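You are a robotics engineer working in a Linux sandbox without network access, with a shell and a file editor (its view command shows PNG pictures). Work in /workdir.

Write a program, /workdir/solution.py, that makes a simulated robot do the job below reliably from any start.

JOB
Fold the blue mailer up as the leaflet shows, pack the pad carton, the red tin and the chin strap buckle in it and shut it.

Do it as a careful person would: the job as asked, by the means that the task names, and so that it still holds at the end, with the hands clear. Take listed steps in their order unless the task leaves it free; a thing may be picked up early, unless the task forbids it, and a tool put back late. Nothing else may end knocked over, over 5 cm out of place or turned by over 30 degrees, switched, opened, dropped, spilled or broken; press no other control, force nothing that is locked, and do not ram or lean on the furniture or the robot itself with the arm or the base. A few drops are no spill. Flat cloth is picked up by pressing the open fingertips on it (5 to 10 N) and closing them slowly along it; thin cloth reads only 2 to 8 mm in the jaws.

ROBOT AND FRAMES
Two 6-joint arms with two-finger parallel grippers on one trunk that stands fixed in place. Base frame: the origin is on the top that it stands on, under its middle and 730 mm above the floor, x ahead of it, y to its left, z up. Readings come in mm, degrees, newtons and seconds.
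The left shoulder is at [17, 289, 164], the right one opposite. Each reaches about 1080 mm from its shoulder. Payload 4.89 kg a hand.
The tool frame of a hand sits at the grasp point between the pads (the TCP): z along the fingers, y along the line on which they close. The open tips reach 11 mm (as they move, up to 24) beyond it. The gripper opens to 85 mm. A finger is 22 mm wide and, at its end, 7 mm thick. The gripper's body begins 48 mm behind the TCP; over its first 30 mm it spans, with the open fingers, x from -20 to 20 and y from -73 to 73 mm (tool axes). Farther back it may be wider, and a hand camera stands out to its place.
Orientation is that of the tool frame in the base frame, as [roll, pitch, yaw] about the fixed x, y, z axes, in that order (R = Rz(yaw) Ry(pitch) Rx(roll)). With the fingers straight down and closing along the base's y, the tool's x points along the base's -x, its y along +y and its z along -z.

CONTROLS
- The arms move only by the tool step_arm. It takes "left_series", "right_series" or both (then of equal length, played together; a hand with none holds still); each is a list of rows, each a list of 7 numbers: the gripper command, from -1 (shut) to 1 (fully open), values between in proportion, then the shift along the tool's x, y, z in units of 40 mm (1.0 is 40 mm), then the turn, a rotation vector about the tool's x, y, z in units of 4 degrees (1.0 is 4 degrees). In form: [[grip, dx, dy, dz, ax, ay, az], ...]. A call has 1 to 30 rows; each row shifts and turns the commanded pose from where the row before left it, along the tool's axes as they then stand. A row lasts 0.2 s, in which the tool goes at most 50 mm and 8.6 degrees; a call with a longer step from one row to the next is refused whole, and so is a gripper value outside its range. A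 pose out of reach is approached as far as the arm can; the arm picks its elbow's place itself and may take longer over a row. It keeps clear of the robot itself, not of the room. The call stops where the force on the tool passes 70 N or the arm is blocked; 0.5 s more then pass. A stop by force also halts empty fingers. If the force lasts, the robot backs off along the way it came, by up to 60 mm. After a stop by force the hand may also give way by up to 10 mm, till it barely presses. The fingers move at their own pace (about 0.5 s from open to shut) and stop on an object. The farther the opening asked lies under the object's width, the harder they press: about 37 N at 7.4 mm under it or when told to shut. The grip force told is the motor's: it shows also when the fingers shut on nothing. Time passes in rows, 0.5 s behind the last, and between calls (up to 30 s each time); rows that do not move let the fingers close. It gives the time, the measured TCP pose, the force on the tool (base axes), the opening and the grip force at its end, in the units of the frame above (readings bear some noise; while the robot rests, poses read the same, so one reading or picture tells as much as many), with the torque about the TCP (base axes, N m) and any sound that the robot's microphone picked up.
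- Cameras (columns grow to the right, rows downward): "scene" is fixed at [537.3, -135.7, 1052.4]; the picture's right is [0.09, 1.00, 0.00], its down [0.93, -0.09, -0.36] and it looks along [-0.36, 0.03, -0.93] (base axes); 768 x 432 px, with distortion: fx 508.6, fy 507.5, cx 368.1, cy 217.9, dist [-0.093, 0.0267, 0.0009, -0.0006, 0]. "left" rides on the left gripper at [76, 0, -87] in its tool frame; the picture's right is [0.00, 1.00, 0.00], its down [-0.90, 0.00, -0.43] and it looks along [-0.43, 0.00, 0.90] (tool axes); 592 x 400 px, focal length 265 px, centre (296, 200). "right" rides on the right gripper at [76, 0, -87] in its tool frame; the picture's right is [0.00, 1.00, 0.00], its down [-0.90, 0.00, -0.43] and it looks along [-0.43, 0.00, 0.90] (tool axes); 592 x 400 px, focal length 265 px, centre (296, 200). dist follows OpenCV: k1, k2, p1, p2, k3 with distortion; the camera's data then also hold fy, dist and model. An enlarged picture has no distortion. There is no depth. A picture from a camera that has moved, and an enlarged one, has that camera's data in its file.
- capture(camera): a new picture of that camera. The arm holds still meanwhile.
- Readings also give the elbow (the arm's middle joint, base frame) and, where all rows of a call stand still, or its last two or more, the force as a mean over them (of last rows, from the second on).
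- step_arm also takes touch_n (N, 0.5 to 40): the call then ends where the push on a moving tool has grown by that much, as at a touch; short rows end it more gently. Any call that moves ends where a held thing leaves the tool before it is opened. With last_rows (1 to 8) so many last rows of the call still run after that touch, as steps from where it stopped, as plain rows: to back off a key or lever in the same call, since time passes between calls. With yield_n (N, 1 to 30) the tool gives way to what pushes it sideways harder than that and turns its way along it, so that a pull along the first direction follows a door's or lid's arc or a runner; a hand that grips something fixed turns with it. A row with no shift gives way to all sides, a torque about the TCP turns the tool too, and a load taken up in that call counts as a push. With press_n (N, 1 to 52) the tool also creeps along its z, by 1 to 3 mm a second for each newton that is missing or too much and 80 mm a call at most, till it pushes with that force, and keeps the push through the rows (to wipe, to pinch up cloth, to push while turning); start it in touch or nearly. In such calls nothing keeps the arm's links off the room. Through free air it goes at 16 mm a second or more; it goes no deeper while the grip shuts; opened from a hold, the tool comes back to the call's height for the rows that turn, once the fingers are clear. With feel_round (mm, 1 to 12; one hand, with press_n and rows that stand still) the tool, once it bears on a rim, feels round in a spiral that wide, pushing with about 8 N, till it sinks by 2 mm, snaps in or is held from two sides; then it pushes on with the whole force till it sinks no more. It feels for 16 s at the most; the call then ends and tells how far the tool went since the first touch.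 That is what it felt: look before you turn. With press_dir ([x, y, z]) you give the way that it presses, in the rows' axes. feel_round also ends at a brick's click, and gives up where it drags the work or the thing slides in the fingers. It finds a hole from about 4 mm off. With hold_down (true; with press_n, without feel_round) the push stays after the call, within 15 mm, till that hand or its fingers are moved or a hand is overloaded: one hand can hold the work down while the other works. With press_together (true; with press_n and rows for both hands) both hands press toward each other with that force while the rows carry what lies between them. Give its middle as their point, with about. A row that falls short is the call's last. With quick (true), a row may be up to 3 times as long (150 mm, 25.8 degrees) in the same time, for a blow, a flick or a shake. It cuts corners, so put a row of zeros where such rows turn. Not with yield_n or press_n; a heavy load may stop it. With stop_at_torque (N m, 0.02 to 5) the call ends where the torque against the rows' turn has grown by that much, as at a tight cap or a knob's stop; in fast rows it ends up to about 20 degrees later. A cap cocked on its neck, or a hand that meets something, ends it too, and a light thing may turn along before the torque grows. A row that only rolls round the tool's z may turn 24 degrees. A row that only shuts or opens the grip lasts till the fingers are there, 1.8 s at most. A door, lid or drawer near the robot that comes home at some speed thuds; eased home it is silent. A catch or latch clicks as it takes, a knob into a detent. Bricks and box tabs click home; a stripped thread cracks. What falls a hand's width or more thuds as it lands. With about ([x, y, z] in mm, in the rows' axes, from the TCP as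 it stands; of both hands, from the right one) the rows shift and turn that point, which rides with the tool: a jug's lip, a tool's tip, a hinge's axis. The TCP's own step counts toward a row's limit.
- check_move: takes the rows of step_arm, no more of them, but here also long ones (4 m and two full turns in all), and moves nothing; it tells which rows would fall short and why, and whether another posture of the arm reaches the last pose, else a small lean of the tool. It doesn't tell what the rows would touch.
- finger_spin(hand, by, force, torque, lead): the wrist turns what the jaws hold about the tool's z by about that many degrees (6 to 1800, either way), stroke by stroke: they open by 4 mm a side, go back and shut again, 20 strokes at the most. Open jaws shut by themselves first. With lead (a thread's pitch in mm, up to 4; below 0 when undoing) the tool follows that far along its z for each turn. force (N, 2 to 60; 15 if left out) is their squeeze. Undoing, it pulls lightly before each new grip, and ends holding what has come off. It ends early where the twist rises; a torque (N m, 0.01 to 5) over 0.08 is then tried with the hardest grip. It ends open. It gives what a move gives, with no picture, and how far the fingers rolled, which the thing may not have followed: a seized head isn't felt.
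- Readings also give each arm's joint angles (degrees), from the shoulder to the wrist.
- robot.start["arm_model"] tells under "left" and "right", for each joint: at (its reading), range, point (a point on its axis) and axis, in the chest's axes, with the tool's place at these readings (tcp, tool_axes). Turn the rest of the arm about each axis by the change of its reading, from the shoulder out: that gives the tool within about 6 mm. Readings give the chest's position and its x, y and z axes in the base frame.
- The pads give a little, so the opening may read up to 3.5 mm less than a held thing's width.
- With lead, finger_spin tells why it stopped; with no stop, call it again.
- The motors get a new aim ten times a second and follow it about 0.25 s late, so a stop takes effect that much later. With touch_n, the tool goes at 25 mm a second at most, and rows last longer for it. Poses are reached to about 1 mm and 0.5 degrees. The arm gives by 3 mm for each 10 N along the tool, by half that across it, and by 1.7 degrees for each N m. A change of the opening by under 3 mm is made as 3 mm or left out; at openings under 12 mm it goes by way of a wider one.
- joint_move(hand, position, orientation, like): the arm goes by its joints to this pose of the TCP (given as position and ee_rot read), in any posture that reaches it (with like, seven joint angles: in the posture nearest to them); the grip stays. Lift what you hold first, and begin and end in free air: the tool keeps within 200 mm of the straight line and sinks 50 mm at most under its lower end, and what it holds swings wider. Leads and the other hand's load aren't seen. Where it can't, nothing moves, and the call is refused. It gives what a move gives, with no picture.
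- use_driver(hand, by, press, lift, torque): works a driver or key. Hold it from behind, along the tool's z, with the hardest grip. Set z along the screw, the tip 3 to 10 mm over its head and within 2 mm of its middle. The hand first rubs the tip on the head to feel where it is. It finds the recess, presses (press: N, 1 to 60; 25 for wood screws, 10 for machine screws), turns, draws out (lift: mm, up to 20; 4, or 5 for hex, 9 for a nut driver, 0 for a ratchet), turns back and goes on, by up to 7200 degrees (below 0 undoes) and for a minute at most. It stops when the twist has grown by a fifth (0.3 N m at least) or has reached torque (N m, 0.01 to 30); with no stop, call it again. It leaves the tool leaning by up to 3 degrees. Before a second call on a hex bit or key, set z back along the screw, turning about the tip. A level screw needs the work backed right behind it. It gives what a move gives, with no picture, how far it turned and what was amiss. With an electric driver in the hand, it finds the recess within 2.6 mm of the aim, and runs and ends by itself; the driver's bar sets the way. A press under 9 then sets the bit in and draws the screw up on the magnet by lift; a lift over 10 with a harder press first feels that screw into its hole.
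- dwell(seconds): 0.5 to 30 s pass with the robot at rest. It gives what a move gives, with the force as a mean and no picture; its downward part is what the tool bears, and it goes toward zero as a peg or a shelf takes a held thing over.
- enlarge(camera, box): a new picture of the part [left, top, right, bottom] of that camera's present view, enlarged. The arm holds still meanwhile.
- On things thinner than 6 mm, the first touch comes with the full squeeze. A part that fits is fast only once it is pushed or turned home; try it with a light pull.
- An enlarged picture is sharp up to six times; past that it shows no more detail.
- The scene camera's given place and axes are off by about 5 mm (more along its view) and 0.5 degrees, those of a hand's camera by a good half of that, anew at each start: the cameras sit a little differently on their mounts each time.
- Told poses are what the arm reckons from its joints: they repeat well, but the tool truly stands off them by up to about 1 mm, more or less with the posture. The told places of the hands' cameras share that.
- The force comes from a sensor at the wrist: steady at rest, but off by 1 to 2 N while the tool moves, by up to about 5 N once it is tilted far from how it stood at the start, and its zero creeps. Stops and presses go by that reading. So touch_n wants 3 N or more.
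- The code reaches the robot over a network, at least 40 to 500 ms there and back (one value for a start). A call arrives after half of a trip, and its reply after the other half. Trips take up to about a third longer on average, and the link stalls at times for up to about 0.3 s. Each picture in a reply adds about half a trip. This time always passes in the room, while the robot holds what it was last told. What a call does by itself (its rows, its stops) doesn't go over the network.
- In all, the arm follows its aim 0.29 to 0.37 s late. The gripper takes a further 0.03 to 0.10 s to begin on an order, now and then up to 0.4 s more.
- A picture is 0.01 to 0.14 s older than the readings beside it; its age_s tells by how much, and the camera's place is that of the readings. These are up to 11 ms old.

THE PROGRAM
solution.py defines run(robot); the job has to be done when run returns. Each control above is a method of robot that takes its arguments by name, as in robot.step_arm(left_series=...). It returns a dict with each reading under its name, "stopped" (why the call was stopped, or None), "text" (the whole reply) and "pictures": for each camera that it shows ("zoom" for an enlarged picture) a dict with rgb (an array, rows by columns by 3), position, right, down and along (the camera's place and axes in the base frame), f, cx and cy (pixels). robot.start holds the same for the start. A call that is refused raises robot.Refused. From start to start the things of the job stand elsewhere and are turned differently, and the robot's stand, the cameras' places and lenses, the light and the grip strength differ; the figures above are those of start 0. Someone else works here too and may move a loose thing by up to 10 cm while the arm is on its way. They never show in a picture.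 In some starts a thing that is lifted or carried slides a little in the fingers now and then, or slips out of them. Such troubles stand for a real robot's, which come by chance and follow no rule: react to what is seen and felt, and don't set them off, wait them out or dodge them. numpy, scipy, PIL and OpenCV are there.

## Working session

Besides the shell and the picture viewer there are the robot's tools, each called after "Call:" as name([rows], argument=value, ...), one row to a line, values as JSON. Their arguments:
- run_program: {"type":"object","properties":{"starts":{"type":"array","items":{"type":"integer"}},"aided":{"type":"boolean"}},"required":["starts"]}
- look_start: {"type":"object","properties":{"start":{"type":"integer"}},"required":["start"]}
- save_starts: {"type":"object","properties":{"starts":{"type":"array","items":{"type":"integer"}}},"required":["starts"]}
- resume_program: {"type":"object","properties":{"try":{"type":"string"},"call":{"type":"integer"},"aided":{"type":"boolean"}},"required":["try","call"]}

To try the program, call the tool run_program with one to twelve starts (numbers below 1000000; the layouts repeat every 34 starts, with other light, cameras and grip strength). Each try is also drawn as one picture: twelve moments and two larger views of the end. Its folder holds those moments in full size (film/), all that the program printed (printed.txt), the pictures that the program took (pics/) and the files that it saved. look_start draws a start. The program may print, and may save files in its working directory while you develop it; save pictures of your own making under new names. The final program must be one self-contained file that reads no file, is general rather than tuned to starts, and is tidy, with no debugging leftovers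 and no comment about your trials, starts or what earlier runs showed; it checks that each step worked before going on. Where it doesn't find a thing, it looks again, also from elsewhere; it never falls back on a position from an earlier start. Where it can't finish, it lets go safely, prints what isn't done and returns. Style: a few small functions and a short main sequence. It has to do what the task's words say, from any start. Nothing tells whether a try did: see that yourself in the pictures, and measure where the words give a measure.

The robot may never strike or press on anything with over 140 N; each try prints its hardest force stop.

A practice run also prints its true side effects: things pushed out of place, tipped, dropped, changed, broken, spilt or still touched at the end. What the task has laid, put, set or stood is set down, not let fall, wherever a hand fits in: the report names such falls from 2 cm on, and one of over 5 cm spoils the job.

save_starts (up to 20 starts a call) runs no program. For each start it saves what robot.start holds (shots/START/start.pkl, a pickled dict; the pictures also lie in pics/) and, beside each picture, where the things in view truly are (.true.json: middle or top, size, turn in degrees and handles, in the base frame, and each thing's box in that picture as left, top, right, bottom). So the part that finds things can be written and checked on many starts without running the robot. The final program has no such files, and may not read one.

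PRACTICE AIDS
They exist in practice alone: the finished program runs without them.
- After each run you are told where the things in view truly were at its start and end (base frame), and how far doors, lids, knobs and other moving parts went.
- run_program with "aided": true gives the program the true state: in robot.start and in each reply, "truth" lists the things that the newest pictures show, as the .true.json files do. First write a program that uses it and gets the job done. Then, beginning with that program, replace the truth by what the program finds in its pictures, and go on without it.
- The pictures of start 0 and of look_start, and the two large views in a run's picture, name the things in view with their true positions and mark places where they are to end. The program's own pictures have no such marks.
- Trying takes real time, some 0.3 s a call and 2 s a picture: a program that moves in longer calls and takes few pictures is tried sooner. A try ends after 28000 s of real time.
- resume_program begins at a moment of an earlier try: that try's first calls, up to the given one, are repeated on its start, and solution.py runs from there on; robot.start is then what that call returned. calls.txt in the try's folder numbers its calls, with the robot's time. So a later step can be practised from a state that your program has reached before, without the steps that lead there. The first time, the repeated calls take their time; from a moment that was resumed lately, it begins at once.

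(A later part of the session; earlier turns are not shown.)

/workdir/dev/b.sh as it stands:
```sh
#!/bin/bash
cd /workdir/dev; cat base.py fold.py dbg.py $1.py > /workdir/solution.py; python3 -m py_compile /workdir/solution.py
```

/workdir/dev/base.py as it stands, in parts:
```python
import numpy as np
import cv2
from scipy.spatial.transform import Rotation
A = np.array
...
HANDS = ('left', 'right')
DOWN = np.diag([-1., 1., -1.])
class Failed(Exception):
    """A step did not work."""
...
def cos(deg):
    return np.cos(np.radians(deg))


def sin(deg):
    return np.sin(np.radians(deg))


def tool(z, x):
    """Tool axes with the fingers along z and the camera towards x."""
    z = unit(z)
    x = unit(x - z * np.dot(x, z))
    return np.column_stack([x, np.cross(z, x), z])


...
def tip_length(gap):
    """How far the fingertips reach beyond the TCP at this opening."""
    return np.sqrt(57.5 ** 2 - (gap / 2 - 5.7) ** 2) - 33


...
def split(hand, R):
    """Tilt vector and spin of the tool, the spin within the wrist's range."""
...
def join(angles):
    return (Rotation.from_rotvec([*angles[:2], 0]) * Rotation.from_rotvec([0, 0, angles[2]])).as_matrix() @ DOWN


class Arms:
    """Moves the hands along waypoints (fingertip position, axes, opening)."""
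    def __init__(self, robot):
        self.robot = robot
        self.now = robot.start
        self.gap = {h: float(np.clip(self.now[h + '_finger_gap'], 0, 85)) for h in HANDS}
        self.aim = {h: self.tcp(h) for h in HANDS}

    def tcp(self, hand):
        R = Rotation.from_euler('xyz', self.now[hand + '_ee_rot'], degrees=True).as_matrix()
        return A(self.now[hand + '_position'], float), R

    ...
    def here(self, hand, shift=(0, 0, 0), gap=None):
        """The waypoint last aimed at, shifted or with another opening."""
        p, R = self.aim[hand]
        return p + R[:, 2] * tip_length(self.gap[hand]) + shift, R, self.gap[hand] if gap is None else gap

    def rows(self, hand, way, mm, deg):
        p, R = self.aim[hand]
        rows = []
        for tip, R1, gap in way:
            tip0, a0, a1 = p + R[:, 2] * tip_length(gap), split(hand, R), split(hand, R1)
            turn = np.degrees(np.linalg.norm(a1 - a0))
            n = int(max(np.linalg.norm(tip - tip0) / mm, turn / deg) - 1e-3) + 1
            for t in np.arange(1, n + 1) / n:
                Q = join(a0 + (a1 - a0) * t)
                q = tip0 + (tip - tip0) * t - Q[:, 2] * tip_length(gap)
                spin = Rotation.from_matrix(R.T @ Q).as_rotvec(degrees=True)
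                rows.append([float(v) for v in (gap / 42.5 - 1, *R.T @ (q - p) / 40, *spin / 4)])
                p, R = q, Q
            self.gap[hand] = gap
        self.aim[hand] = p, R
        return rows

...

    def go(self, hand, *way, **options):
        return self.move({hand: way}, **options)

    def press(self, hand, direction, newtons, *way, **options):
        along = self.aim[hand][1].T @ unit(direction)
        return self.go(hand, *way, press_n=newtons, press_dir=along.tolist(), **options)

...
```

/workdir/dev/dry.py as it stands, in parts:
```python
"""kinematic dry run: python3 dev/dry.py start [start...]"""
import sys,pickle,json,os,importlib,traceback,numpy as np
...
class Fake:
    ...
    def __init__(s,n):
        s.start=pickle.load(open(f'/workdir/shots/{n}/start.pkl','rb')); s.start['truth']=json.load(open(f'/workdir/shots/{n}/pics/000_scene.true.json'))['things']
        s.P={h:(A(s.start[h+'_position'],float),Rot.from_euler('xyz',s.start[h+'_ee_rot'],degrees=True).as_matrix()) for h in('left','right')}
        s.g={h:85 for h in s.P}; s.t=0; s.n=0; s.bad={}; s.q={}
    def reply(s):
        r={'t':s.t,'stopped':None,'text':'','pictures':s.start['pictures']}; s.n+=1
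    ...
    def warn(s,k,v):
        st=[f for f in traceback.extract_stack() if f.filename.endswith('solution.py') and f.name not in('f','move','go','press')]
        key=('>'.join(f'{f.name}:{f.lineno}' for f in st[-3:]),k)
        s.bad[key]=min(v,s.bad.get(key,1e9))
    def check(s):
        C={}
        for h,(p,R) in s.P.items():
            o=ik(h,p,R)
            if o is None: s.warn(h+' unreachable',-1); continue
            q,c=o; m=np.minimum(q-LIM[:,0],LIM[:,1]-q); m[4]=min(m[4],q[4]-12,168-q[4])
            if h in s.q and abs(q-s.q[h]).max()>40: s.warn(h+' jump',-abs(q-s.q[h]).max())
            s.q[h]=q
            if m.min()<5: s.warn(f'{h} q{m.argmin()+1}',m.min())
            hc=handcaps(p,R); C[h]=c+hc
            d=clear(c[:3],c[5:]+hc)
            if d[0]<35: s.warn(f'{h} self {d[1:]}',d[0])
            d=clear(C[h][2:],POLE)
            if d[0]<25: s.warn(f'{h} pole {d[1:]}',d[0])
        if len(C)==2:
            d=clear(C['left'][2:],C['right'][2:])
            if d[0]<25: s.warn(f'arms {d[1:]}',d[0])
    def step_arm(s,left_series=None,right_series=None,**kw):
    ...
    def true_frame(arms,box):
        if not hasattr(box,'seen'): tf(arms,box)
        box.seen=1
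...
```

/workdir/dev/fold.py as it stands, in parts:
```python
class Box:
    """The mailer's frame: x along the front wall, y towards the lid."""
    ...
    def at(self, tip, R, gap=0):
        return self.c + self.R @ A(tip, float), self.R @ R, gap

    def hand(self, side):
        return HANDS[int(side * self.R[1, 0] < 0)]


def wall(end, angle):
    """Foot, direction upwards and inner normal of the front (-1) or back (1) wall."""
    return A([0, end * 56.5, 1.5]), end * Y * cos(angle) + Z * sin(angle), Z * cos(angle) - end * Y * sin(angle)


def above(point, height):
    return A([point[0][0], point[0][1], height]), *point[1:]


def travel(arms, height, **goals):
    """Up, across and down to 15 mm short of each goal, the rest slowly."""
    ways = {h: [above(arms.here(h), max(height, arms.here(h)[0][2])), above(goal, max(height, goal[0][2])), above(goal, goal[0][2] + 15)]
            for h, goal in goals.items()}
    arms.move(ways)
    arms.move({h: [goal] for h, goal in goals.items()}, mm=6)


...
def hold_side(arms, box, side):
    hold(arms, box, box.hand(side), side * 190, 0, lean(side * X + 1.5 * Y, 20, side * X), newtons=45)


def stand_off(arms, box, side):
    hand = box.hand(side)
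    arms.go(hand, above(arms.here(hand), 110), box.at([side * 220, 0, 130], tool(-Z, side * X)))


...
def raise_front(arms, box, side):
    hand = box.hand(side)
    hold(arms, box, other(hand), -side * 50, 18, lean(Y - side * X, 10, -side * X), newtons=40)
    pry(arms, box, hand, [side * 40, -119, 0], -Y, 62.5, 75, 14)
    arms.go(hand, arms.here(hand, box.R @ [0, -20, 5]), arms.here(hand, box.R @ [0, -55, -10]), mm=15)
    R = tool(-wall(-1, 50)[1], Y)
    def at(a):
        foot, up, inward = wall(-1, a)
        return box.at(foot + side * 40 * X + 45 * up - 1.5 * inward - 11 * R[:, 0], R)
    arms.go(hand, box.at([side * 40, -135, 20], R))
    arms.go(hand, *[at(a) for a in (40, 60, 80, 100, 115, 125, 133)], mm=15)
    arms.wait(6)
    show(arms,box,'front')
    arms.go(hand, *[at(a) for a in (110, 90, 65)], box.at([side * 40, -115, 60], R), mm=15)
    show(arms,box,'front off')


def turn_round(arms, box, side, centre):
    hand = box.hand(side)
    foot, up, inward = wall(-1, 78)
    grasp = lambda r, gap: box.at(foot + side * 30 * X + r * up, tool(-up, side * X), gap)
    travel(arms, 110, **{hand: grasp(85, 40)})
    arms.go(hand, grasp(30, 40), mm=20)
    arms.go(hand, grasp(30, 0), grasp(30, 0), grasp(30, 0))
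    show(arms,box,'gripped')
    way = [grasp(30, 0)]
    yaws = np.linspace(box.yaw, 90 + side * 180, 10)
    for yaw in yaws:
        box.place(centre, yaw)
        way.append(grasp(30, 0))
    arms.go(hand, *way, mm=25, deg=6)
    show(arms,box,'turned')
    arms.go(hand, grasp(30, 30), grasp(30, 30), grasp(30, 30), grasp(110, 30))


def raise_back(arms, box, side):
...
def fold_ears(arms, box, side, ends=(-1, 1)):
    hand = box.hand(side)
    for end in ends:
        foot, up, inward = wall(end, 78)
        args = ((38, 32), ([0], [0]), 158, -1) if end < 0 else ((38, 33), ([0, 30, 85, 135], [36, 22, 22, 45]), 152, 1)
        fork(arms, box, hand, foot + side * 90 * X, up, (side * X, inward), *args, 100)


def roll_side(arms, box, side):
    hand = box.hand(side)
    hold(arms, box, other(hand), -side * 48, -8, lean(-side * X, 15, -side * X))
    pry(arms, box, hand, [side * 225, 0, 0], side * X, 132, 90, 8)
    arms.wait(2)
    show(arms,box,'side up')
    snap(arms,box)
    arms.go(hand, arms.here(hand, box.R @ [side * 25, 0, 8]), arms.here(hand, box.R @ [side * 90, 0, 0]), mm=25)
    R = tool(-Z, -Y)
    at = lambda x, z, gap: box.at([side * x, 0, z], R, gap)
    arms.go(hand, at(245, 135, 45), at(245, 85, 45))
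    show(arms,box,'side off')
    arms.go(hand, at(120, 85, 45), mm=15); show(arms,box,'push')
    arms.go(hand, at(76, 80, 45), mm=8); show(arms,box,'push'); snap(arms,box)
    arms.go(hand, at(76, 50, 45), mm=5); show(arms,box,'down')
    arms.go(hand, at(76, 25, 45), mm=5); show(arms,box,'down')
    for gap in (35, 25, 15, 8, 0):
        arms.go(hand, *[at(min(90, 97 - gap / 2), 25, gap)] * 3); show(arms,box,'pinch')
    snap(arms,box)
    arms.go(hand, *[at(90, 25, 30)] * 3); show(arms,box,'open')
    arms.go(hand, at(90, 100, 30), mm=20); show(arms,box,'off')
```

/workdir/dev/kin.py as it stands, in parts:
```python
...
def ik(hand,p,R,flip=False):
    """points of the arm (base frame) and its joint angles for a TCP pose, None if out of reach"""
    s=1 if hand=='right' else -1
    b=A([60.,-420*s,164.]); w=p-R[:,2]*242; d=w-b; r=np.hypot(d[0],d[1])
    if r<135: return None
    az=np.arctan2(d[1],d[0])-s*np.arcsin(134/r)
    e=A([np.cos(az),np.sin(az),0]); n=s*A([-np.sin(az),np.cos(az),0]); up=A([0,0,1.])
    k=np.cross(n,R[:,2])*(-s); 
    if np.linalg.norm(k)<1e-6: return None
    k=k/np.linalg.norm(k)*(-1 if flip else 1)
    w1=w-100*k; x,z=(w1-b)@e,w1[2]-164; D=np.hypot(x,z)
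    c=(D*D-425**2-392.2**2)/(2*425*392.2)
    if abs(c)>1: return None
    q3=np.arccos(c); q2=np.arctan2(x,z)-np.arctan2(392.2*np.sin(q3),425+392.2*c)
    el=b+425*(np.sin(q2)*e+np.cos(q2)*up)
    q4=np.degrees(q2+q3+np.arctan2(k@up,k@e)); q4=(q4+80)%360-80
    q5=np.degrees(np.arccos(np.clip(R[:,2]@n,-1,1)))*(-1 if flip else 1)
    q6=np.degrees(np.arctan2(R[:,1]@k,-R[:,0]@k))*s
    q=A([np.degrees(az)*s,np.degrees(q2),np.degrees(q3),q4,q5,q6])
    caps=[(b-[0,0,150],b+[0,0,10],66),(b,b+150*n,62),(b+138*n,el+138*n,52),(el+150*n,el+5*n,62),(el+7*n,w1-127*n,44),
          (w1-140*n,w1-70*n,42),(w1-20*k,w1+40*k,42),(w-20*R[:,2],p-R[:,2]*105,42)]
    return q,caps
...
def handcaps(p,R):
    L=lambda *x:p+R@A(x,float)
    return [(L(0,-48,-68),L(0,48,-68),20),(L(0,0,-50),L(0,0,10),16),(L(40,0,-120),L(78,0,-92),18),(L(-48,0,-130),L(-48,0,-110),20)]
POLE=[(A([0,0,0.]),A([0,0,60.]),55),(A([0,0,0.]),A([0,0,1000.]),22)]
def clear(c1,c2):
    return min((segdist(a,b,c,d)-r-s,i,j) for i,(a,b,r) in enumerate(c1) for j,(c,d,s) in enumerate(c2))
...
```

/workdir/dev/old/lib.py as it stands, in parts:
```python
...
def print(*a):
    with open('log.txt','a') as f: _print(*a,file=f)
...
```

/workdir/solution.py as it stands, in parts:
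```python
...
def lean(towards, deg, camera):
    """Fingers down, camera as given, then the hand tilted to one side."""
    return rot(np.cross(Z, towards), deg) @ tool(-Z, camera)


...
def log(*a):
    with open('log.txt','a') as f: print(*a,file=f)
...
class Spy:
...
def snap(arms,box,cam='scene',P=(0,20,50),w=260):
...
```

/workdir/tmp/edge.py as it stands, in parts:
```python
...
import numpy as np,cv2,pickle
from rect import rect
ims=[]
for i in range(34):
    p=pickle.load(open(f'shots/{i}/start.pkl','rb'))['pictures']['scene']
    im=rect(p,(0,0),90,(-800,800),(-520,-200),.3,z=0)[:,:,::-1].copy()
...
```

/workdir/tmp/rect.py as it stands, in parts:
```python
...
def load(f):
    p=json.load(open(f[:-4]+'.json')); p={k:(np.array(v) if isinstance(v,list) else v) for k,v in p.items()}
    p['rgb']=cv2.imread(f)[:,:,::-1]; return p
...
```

View /workdir/tmp/a.png

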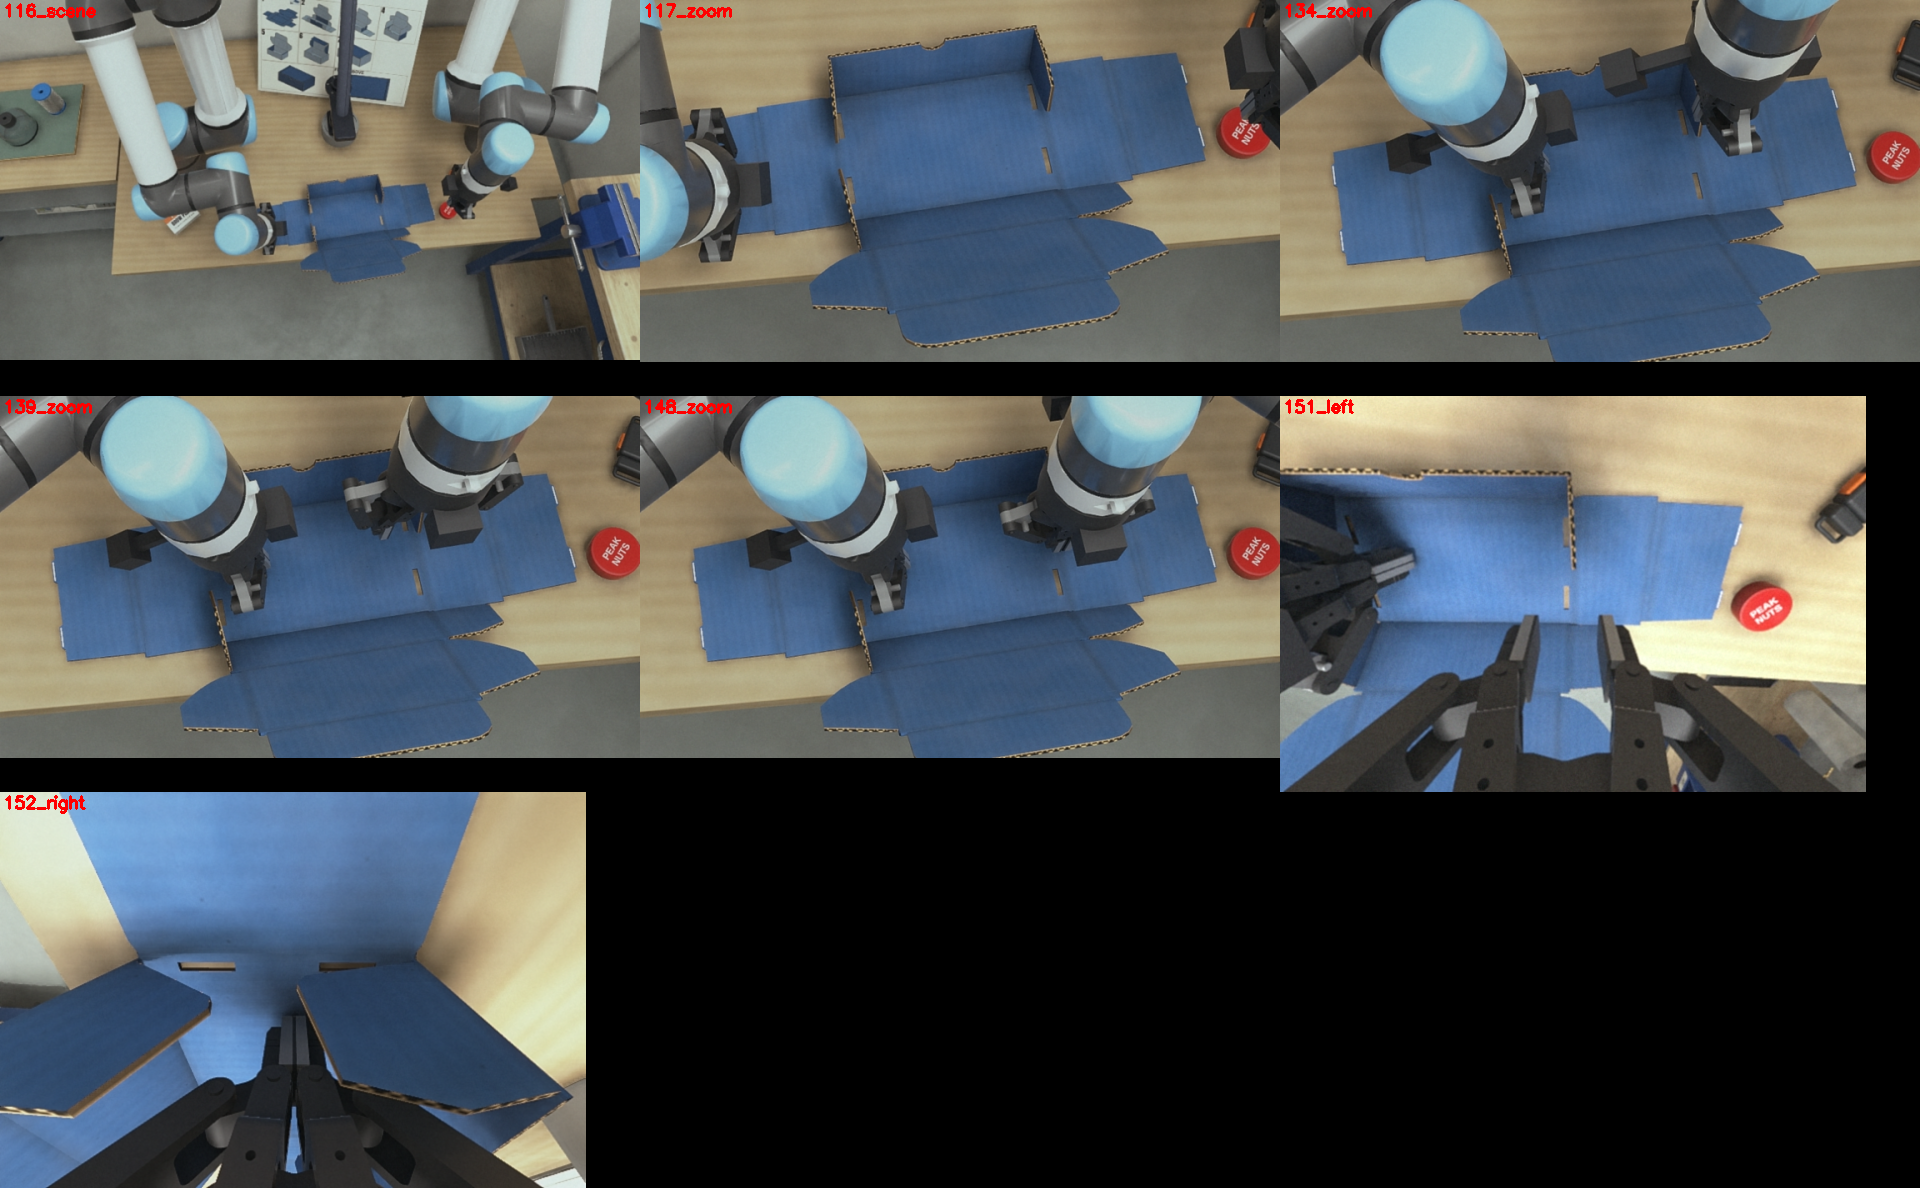

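```bash
cd /workdir; python3 - <<'EOF'
s=open('dev/base.py').read()
a=s.index("    def rows(self"); b=s.index("    def go(self")
s=s[:a]+'''    def path(self, hand, way, mm, deg):
        """The waypoints cut into steps, as TCP poses with their openings."""
        p, R = self.aim[hand]
        steps = []
        for tip, R1, gap in way:
            tip0, a0, a1 = p + R[:, 2] * tip_length(gap), split(hand, R), split(hand, R1)
            turn = np.degrees(np.linalg.norm(a1 - a0))
            n = int(max(np.linalg.norm(tip - tip0) / mm, turn / deg) - 1e-3) + 1
            for t in np.arange(1, n + 1) / n:
                R = join(a0 + (a1 - a0) * t)
                p = tip0 + (tip - tip0) * t - R[:, 2] * tip_length(gap)
                steps.append((p, R, gap))
        return steps

    def rows(self, hand, steps):
        rows = []
        for q, Q, gap in steps:
            p, R = self.aim[hand]
            turn = Rotation.from_matrix(R.T @ Q).as_rotvec(degrees=True)
            rows.append([float(v) for v in (gap / 42.5 - 1, *R.T @ (q - p) / 40, *turn / 4)])
            self.aim[hand], self.gap[hand] = (q, Q), gap
        return rows

    def sync(self, *hands):
        self.aim.update({h: self.tcp(h) for h in hands})

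    def move(self, ways, mm=45, deg=7.5, **options):
        """Plays the ways of one or both hands; a stop that was not asked for fails."""
        paths = {h: self.path(h, way, mm, deg) for h, way in ways.items()}
        n = max(map(len, paths.values()))
        for i in range(0, n, 30):
            series = {h + '_series': self.rows(h, (path + path[-1:] * n)[i:min(i + 30, n)]) for h, path in paths.items()}
            self.now = self.robot.step_arm(**series, **options)
            stopped = self.now['stopped'] or ('out of reach' in self.now['text'] and 'a pose is out of reach')
            if stopped or 'press_n' in options:
                self.sync(*ways)
            if stopped and 'left the tool' in stopped:
                row = i + int(re.search(r'row (\\d+)', stopped).group(1)) - 1
                rest = {h: [(p + R[:, 2] * tip_length(gap), R, gap) for p, R, gap in path[row:] or path[-1:]]
                        for h, path in paths.items()}
                return self.move(rest, mm, deg, **options)
            if stopped and 'as was asked' in stopped:
                return True
            if stopped:
                raise Failed(stopped)
        return False

'''+s[b:]
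s=s.replace("import numpy as np\n","import re\n\nimport numpy as np\n")
s=s.replace("""        return self.go(hand, *way, press_n=newtons""","""        self.pressed.add(hand)
        return self.go(hand, *way, press_n=newtons""")
s=s.replace("        self.aim = {h: self.tcp(h) for h in HANDS}\n\n    def tcp","        self.aim = {h: self.tcp(h) for h in HANDS}\n        self.pressed = set()\n\n    def tcp")
open('dev/base.py','w').write(s)

s=open('dev/fold.py').read()
s=s.replace("""    ways = {h: [above(arms.here(h), max(height""","""    for hand in arms.pressed & set(goals):
        leave(arms, hand, 30 * Z)
    ways = {h: [above(arms.here(h), max(height""")
s=s.replace("""    arms.move(ways)
    arms.move({h: [goal]""","""    arms.move(ways)
    arms.sync(*goals)
    arms.move({h: [goal]""")
s=s.replace("def travel(","""def leave(arms, hand, *shifts):
    \"\"\"Takes a pressing hand off its work, into free air.\"\"\"
    arms.go(hand, *[arms.here(hand, shift) for shift in shifts], mm=20)
    arms.sync(hand)
    arms.pressed.discard(hand)


def travel(""")
s=s.replace("""    arms.go(hand, above(arms.here(hand), 110), box.at([side * 220, 0, 130], tool(-Z, side * X)))""","""    if hand in arms.pressed:
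        leave(arms, hand, 30 * Z)
    arms.go(hand, above(arms.here(hand), 130), box.at([side * 200, -20, 150], tool(-Z, side * X)))""")
s=s.replace("""    arms.go(hand, arms.here(hand, box.R @ [0, -20, 5]), arms.here(hand, box.R @ [0, -55, -10]), mm=15)""","""    leave(arms, hand, box.R @ [0, -20, 8], box.R @ [0, -55, -5])""")
s=s.replace("""    arms.go(hand, arms.here(hand, box.R @ [side * 25, 0, 8]), arms.here(hand, box.R @ [side * 90, 0, 0]), mm=25)""","""    leave(arms, hand, box.R @ [side * 25, 0, 8], box.R @ [side * 90, 0, 0])""")
s=s.replace("def turn_round(arms, box, side, centre):\n    hand = box.hand(side)","def slide(arms, box, hand, centre, to):\n    side = 1 if hand == box.hand(1) else -1")
s=s.replace("yaws = np.linspace(box.yaw, 90 + side * 180, 10)","yaws = np.linspace(box.yaw, to, 2 + int(abs(to - box.yaw) / 20))")
s=s.replace("foot, up, inward = wall(end, 78)\n        args","foot, up, inward = wall(end, 81)\n        args").replace("[0]), 158, -1)","[0]), 160, -1)").replace("[36, 22, 22, 45]), 152, 1)","[36, 22, 22, 45]), 155, 1)")
open('dev/fold.py','w').write(s)

s=open('dev/dry.py').read()
s=s.replace("            d=clear(C[h][2:],POLE)","            d=clear(C[h][2:],s.vice)\n            if d[0]<25: s.warn(f'{h} vice {d[1:]}',d[0])\n            d=clear(C[h][2:],POLE)")
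s=s.replace("s.bad={}; s.q={}","s.bad={}; s.q={}\n        x=380; s.vice=[(A([x-85,428,216.]),A([x+85,428,216.]),10),(A([x,420,216.]),A([x,500,216.]),20),(A([x-50,510,240.]),A([x+50,510,240.]),35),(A([x-110,500,150.]),A([x+400,500,150.]),25)]")
open('dev/dry.py','w').write(s)
EOF
cat > dev/e6.py <<'EOF'
def run(robot):
    robot=Spy(robot); arms=Arms(robot); box=Box((0,0),90); true_frame(arms,box)
    raise_front(arms,box,-1)
    stand_off(arms,box,-1); true_frame(arms,box)
    arms.go('right',(A([380,-300,200.]),DOWN,0))
    slide(arms,box,'left',(270,-70),270); true_frame(arms,box)
    raise_back(arms,box,1)
    stand_off(arms,box,-1); hold_side(arms,box,1); true_frame(arms,box)
    fold_ears(arms,box,-1)
    stand_off(arms,box,-1); stand_off(arms,box,1)
    slide(arms,box,'right',(280,25),270)
    hold_side(arms,box,-1); true_frame(arms,box)
    fold_ears(arms,box,1)
    stand_off(arms,box,1); snap(arms,box); true_frame(arms,box)
    roll_side(arms,box,1)
    snap(arms,box,'left');snap(arms,box,'right')
    log('real',time.time()-robot.t0)
EOF
dev/b.sh e6; python3 dev/dry.py 0
cat > tmp/k.py <<'EOF'
import sys; sys.path[:0]=['/workdir','/workdir/dev']
from solution import *; from kin import *
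import dry
v=dry.Fake(0).vice
foot, up, inward = wall(1, 78)
for c in((262,-2),(270,-70)):
  box=Box(c,-93)
  for back in (45,30,0):
    out=-X; axis = up * cos(36) + out * sin(36)
    t,R,g=box.at(foot-90*X + 38 * out + 33 * up+back*axis, tool(-axis, out), 5)
    p=t-R[:,2]*24; q,cp=ik('left',p,R); print(c,back,clear(cp,v))
EOF
python3 tmp/k.py
```

```text
start 0 t 327 calls 131
   run:392>stand_off:209 right self (1, 4) -4
   run:393 right self (1, 4) 12
   run:397>fold_ears:316>fork:299 left vice (3, 0) 11
   run:397>fold_ears:316>fork:300 left vice (3, 0) 11
   run:397>fold_ears:316>fork:302 left vice (3, 0) 16
   hold_side:202>hold:197>travel:193 left vice (3, 0) 24
   run:400>hold_side:202>hold:198 left vice (3, 0) 24
   fold_ears:316>fork:298>travel:191 left vice (3, 0) 24
   fold_ears:316>fork:298>travel:193 left vice (3, 0) 24
   run:401>fold_ears:316>fork:299 left vice (3, 0) 24
   run:401>fold_ears:316>fork:300 left vice (3, 0) 24
   run:401>fold_ears:316>fork:302 left vice (3, 0) 24
   run:401>fold_ears:316>fork:306 left vice (3, 0) 24
   run:401>fold_ears:316>fork:307 left vice (3, 0) 24
   run:402>stand_off:209 left vice (3, 0) 24
(262, -2) 45 (np.float64(29.54363830710824), 5, 2)
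(262, -2) 30 (np.float64(24.585688699102874), 4, 0)
(262, -2) 0 (np.float64(-0.48410174690977925), 5, 0)
(270, -70) 45 (np.float64(35.98075984774145), 5, 0)
(270, -70) 30 (np.float64(27.932836182645204), 5, 0)
(270, -70) 0 (np.float64(19.535971030968128), 5, 0)
```

```bash
cd /workdir; sed -i 's/(w1-140\*n,w1-70\*n,42)/(w1-162*n,w1-70*n,42)/' dev/kin.py; cat > tmp/k.py <<'EOF'
import sys; sys.path[:0]=['/workdir','/workdir/dev']
from solution import *; from kin import *
import dry
v=dry.Fake(0).vice
foot, up, inward = wall(1, 80)
def cl(h,w):
    t,R,g=w; p=t-R[:,2]*24; o=ik(h,p,R)
    if o is None: return -99,-99
    q,cp=o; return clear(cp,v)[0],clear(cp[:3],cp[5:]+handcaps(p,R))[0]
for side in (-1,1):
 for c,yaw in(((262,-2),-93),((270,-70),-90),((270,-110),-90),((270,-140),-90),((250,-110),-90),((270,-70),-105),((270,-70),-75),((280,25),-90),((280,0),-90),((270,0),-80),((270,-30),-70)):
  box=Box(c,yaw); o=[]
  for angle in (0,10,20,30,45,60):
    slant=np.interp(angle,[0, 30, 85, 135], [36, 22, 22, 45])
    out = side*X * cos(angle) + inward * sin(angle)
    axis = up * cos(slant) + out * sin(slant)
    o.append(cl(box.hand(side),box.at(foot+side*90*X + 38 * out + 33 * up, tool(-axis, out), 5)))
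  print(side,c,yaw,'fork vice,self',np.min(o,0),'hold',A(cl(box.hand(side),box.at([side*190,0,3],lean(side * X + 1.5 * Y, 20, side * X)))),'hold2',A(cl(box.hand(side),box.at([side*190,0,3],lean(side*X+3*Y, 14, side * X)))),'pry',A(cl(box.hand(side),box.at([side*243,0,0],tool(-Z,X)))))
EOF
python3 tmp/k.py
```

```text
-1 (262, -2) -93 fork vice,self [-1.4 90.6] hold [ 15.3 113.5] hold2 [ 26.5 116.1] pry [48.5 50.5]
-1 (270, -70) -90 fork vice,self [ -5.9 115.3] hold [ 40.  137.3] hold2 [ 65.2 146.4] pry [42.8 88.2]
-1 (270, -110) -90 fork vice,self [ 20.1 136.3] hold [ 63.7 156.9] hold2 [ 90. 167.] pry [ 66.6 114. ]
-1 (270, -140) -90 fork vice,self [ 35.7 153.8] hold [ 83.5 171.8] hold2 [113.3 183.3] pry [ 92.5 133.7]
-1 (250, -110) -90 fork vice,self [ 19.  124.6] hold [ 69.2 146.5] hold2 [ 95.4 157.8] pry [ 70.3 105.1]
-1 (270, -70) -105 fork vice,self [ 13.9 162. ] hold [ 49.7 186.7] hold2 [ 71.1 186.2] pry [ 38.6 128.4]
-1 (270, -70) -75 fork vice,self [14.4 54.5] hold [35.1 89. ] hold2 [ 57.7 109. ] pry [69.7 62.9]
-1 (280, 25) -90 fork vice,self [ 2.8 81. ] hold [ 17.2 105.9] hold2 [ 20.1 107.2] pry [61.8 40.5]
-1 (280, 0) -90 fork vice,self [-3.2 91.6] hold [ 13.3 114.2] hold2 [ 23.6 117.6] pry [45.9 52.7]
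-1 (270, 0) -80 fork vice,self [36.2 43.5] hold [36.5 72.1] hold2 [35.5 83.6] pry [82.3 24.4]
-1 (270, -30) -70 fork vice,self [50.5 11.7] hold [49.4 52.1] hold2 [48.9 74.3] pry [82.5 31.1]
1 (262, -2) -93 fork vice,self [507.7  66.3] hold [589.3  91.5] hold2 [572.9  97.4] pry [615.4  33.1]
1 (270, -70) -90 fork vice,self [571.3  53.2] hold [652.2  87.1] hold2 [636.2  84.2] pry [661.5  16.5]
1 (270, -110) -90 fork vice,self [610.7  35.3] hold [659.9  79.3] hold2 [661.6  72.2] pry [660.3   6.4]
1 (270, -140) -90 fork vice,self [640.3  25.6] hold [660.3  75.8] hold2 [659.9  65.6] pry [664.7   2.1]
1 (250, -110) -90 fork vice,self [614.   24.5] hold [659.8  64.4] hold2 [661.3  57.9] pry [661.1  -3.8]
1 (270, -70) -105 fork vice,self [575.7  13.4] hold [660.7  35.5] hold2 [646.6  41.4] pry [661.5 -11.1]
1 (270, -70) -75 fork vice,self [559.9  82.2] hold [631.8 138.5] hold2 [614.7 128.4] pry [663.4  64.2]
1 (280, 25) -90 fork vice,self [476.3 102.7] hold [557.6 123.7] hold2 [540.8 129.1] pry [583.8  66.3]
1 (280, 0) -90 fork vice,self [500.9  91.6] hold [582.2 114.2] hold2 [565.7 117.6] pry [608.5  52.7]
1 (270, 0) -80 fork vice,self [495.3 111.7] hold [570.5 143.2] hold2 [553.2 141. ] pry [600.8  76.2]
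1 (270, -30) -70 fork vice,self [514.9 113.2] hold [582.6 165.7] hold2 [565.2 157.3] pry [616.9  97.3]
```

```bash
cd /workdir; python3 - <<'EOF'
import json,collections,glob
C=collections.Counter()
for n in range(34):
  S=set()
  for f in glob.glob(f'shots/{n}/pics/*.true.json'):
    for t in json.load(open(f))['things']:
        if t['name']=='vice screw bar': S.add(tuple(t['centre']))
  C[tuple(S)]+=1
print(C)
EOF
cat > tmp/k.py <<'EOF'
import sys; sys.path[:0]=['/workdir','/workdir/dev']
from solution import *; from kin import *
import dry
v0=dry.Fake(0).vice
foot, up, inward = wall(1, 80)
def cl(h,w):
    t,R,g=w; p=t-R[:,2]*24; o=ik(h,p,R)
    if o is None: return -99,-99
    q,cp=o; return clear(cp[4:],v)[0],clear(cp[:3],cp[5:]+handcaps(p,R))[0]
for edge in (350,400):
 v=[(a+[edge-350,0,0],b+[edge-350,0,0],r) for a,b,r in v0]; res=[]
 for x in (edge-90,edge-80):
  for y in (0,-20,-40,-60,-80):
   for yaw in (-90,-85,-80,-75,-70,-65):
    box=Box((x,y),yaw); o=[]
    for side in (-1,1):
     for angle in (0,10,20,30,45,60):
      slant=np.interp(angle,[0, 30, 85, 135], [36, 22, 22, 45])
      out = side*X * cos(angle) + inward * sin(angle)
      axis = up * cos(slant) + out * sin(slant)
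      o.append(cl(box.hand(side),box.at(foot+side*90*X + 38 * out + 33 * up, tool(-axis, out), 5)))
     o+=[cl(box.hand(side),box.at([side*190,0,3],lean(side * X + 1.5 * Y, 20, side * X))),cl(box.hand(side),box.at([side*243,0,0],tool(-Z,X)))]
    m=np.min(o,0); res.append((min(m[0]-5,m[1]-20),x,y,yaw,m))
 for r in sorted(res,key=lambda r:-r[0])[:8]: print(edge,*r[1:])
EOF
python3 tmp/k.py
```

```text
Counter({(): 9, ((380.0, 528.0, 216.0),): 8, ((430.0, 478.0, 216.0),): 8, ((380.0, 428.0, 216.0),): 3, ((430.0, 428.0, 216.0),): 3, ((380.0, 478.0, 216.0),): 1, ((430.0, 378.0, 216.0),): 1, ((430.0, 528.0, 216.0),): 1})
350 270 -80 -70 [28.1 41.9]
350 260 -60 -75 [28.3 41.7]
350 270 -40 -75 [34.2 39.3]
350 270 -20 -80 [26.2 35.9]
350 260 -40 -80 [20.4 43.6]
350 270 -60 -75 [20. 49.]
350 260 -80 -70 [35.3 34.5]
350 260 -80 -75 [17.5 53.3]
400 320 -60 -70 [47.5 65.9]
400 310 -40 -75 [47.1 61.4]
400 310 -80 -70 [45.5 69.9]
400 320 -80 -65 [56.1 60.2]
400 310 -60 -70 [56.2 58.4]
400 320 -40 -70 [54.8 56.1]
400 320 -20 -75 [47.2 54.5]
400 310 -80 -65 [63.8 53.3]
```

```bash
cd /workdir; cat > tmp/k.py <<'EOF'
import sys; sys.path[:0]=['/workdir','/workdir/dev']
from solution import *; from kin import *
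import dry
v0=dry.Fake(0).vice
foot, up, inward = wall(1, 80)
def cl(h,w):
    t,R,g=w; p=t-R[:,2]*24; o=ik(h,p,R)
    if o is None: return -99,-99
    q,cp=o; return clear(cp[4:],v)[0],clear(cp[:3],cp[5:]+handcaps(p,R))[0]
for edge in (350,400):
 v=[(a+[edge-350,dy,0],b+[edge-350,dy,0],r) for a,b,r in v0 for dy in(0,-50)]; res=[]
 for x in (edge-80,):
  for y in (-40,-70,-100,-130,-160):
   for yaw in (-90,-80,-70,-60):
    box=Box((x,y),yaw); o=[]
    for side in (-1,1):
     f=[]
     for angle in (0,10,20,30,45,60):
      slant=np.interp(angle,[0, 30, 85, 135], [36, 22, 22, 45])
      out = side*X * cos(angle) + inward * sin(angle)
      axis = up * cos(slant) + out * sin(slant)
      f.append(cl(box.hand(side),box.at(foot+side*90*X + 38 * out + 33 * up, tool(-axis, out), 5)))
     o+=[np.min(f,0),cl(box.hand(side),box.at([side*190,0,3],lean(side * X + 1.5 * Y, 20, side * X))),cl(box.hand(side),box.at([side*243,0,0],tool(-Z,X)))]
    o=A(o).round().astype(int)
    print(edge,y,yaw,'L fork',o[0],'hold',o[1],'pry',o[2],'R',o[3:,1])
EOF
python3 tmp/k.py
```

```text
350 -40 -90 L fork [-18 102] hold [  8 124] pry [31 69] R [67 95 27]
350 -40 -80 L fork [12 61] hold [18 90] pry [54 48] R [ 88 130  58]
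350 -40 -70 L fork [31 17] hold [42 57] pry [70 38] R [108 163  93]
350 -40 -60 L fork [ 45 -24] hold [63 32] pry [78 38] R [129 192 127]
350 -70 -90 L fork [-21 115] hold [ 10 137] pry [18 88] R [53 87 16]
350 -70 -80 L fork [-4 76] hold [  7 104] pry [39 69] R [ 72 121  47]
350 -70 -70 L fork [21 35] hold [23 74] pry [57 60] R [ 93 154  82]
350 -70 -60 L fork [39  0] hold [41 51] pry [73 62] R [115 184 117]
350 -100 -90 L fork [-25 131] hold [ 22 152] pry [ 21 108] R [39 81  8]
350 -100 -80 L fork [-28  93] hold [ 11 120] pry [38 91] R [ 58 115  38]
350 -100 -70 L fork [ 8 56] hold [17 93] pry [58 83] R [ 80 148  73]
350 -100 -60 L fork [32 29] hold [34 73] pry [81 86] R [103 176 109]
350 -130 -90 L fork [-11 148] hold [ 36 167] pry [ 39 127] R [28 77  3]
350 -130 -80 L fork [-27 112] hold [ 30 138] pry [ 51 112] R [ 47 110  32]
350 -130 -70 L fork [-5 79] hold [ 29 113] pry [ 72 106] R [ 69 142  67]
350 -130 -60 L fork [25 58] hold [43 96] pry [ 99 110] R [ 93 169 102]
350 -160 -90 L fork [  4 166] hold [ 55 182] pry [ 65 147] R [21 75  1]
350 -160 -80 L fork [  1 131] hold [ 56 156] pry [ 74 133] R [ 40 106  29]
350 -160 -70 L fork [  6 103] hold [ 52 133] pry [ 95 129] R [ 61 137  63]
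350 -160 -60 L fork [31 86] hold [ 64 119] pry [124 133] R [ 84 164  98]
400 -40 -90 L fork [-15 136] hold [  9 155] pry [ 38 101] R [100 130  62]
400 -40 -80 L fork [15 98] hold [ 23 121] pry [66 76] R [118 163  96]
400 -40 -70 L fork [45 56] hold [51 89] pry [87 60] R [138 194 130]
400 -40 -60 L fork [62 16] hold [76 61] pry [100  55] R [160 220 163]
400 -70 -90 L fork [-19 148] hold [ 11 167] pry [ 27 116] R [ 85 122  52]
400 -70 -80 L fork [  1 113] hold [ 13 135] pry [52 95] R [105 156  86]
400 -70 -70 L fork [35 71] hold [ 34 104] pry [73 81] R [125 187 121]
400 -70 -60 L fork [56 37] hold [57 78] pry [91 78] R [147 213 155]
400 -100 -90 L fork [-22 162] hold [ 24 179] pry [ 28 133] R [ 71 117  44]
400 -100 -80 L fork [-19 127] hold [ 16 149] pry [ 49 114] R [ 92 151  78]
400 -100 -70 L fork [21 90] hold [ 28 120] pry [ 71 103] R [114 181 114]
400 -100 -60 L fork [49 62] hold [49 98] pry [ 94 101] R [136 207 147]
400 -130 -90 L fork [ -8 176] hold [ 42 192] pry [ 43 151] R [ 60 114  38]
400 -130 -80 L fork [-22 143] hold [ 33 164] pry [ 58 133] R [ 82 147  73]
400 -130 -70 L fork [  7 110] hold [ 36 138] pry [ 80 123] R [105 176 109]
400 -130 -60 L fork [40 85] hold [ 53 118] pry [106 123] R [127 201 141]
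400 -160 -90 L fork [ 10 191] hold [ 59 205] pry [ 65 168] R [ 51 112  35]
400 -160 -80 L fork [  2 160] hold [ 56 179] pry [ 77 153] R [ 73 145  70]
400 -160 -70 L fork [ 12 130] hold [ 55 156] pry [ 98 144] R [ 97 172 105]
400 -160 -60 L fork [ 41 109] hold [ 69 138] pry [126 145] R [119 197 137]
```

```bash
cd /workdir; sed -i 's/for edge in (350,400)/for edge in (350,)/; s/for x in (edge-80,)/for x in (215,235,250)/; s/for y in (-40,-70,-100,-130,-160)/for y in (-70,-100,-130,-160)/; s/for yaw in (-90,-80,-70,-60)/for yaw in (-80,-72,-65)/; s/print(edge,y/print(x,y/' tmp/k.py; python3 tmp/k.py
```

```text
215 -70 -80 L fork [32 37] hold [31 72] pry [67 47] R [40 83 10]
215 -70 -72 L fork [47  2] hold [49 50] pry [79 43] R [ 55 110  34]
215 -70 -65 L fork [ 59 -22] hold [62 34] pry [89 46] R [ 70 133  58]
215 -100 -80 L fork [12 56] hold [25 91] pry [62 70] R [27 75  2]
215 -100 -72 L fork [36 27] hold [38 70] pry [78 67] R [ 42 102  24]
215 -100 -65 L fork [51  7] hold [51 56] pry [94 71] R [ 56 124  48]
215 -130 -80 L fork [-2 78] hold [ 36 111] pry [71 94] R [18 69 -3]
215 -130 -72 L fork [23 54] hold [43 92] pry [90 92] R [31 95 18]
215 -130 -65 L fork [43 38] hold [55 80] pry [109  97] R [ 45 116  40]
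215 -160 -80 L fork [  8 101] hold [ 58 131] pry [ 91 117] R [15 65 -5]
215 -160 -72 L fork [24 81] hold [ 62 114] pry [110 116] R [26 90 14]
215 -160 -65 L fork [43 70] hold [ 73 105] pry [131 120] R [ 38 111  35]
235 -70 -80 L fork [21 51] hold [21 84] pry [57 54] R [51 97 22]
235 -70 -72 L fork [36 17] hold [38 60] pry [70 49] R [ 67 124  48]
235 -70 -65 L fork [49 -9] hold [52 43] pry [80 50] R [ 82 147  73]
235 -100 -80 L fork [-2 69] hold [ 18 102] pry [53 76] R [37 90 14]
235 -100 -72 L fork [24 40] hold [29 80] pry [69 72] R [ 53 116  39]
235 -100 -65 L fork [40 18] hold [41 65] pry [85 75] R [ 68 138  63]
235 -130 -80 L fork [-14  90] hold [ 32 120] pry [ 63 100] R [27 84  8]
235 -130 -72 L fork [11 65] hold [ 36 101] pry [81 97] R [ 42 109  32]
235 -130 -65 L fork [31 48] hold [47 88] pry [100 100] R [ 57 131  56]
235 -160 -80 L fork [  3 112] hold [ 56 139] pry [ 84 122] R [22 81  5]
235 -160 -72 L fork [15 90] hold [ 57 122] pry [102 120] R [ 35 105  28]
235 -160 -65 L fork [33 77] hold [ 66 112] pry [122 123] R [ 49 125  51]
250 -70 -80 L fork [11 61] hold [14 93] pry [49 60] R [ 60 107  32]
250 -70 -72 L fork [28 28] hold [29 68] pry [63 53] R [ 76 134  59]
250 -70 -65 L fork [41  1] hold [43 51] pry [74 54] R [ 92 157  85]
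250 -100 -80 L fork [-13  79] hold [ 14 110] pry [46 82] R [ 46 100  24]
250 -100 -72 L fork [15 50] hold [22 88] pry [62 77] R [ 62 127  50]
250 -100 -65 L fork [32 28] hold [34 72] pry [78 78] R [ 78 149  75]
250 -130 -80 L fork [-22  99] hold [ 30 127] pry [ 58 105] R [35 95 18]
250 -130 -72 L fork [ 1 73] hold [ 32 108] pry [ 75 101] R [ 51 120  44]
250 -130 -65 L fork [23 57] hold [41 94] pry [ 93 103] R [ 67 142  68]
250 -160 -80 L fork [  1 121] hold [ 55 146] pry [ 79 127] R [29 92 15]
250 -160 -72 L fork [ 9 97] hold [ 54 128] pry [ 96 123] R [ 44 116  40]
250 -160 -65 L fork [26 83] hold [ 61 117] pry [116 126] R [ 59 137  64]
```

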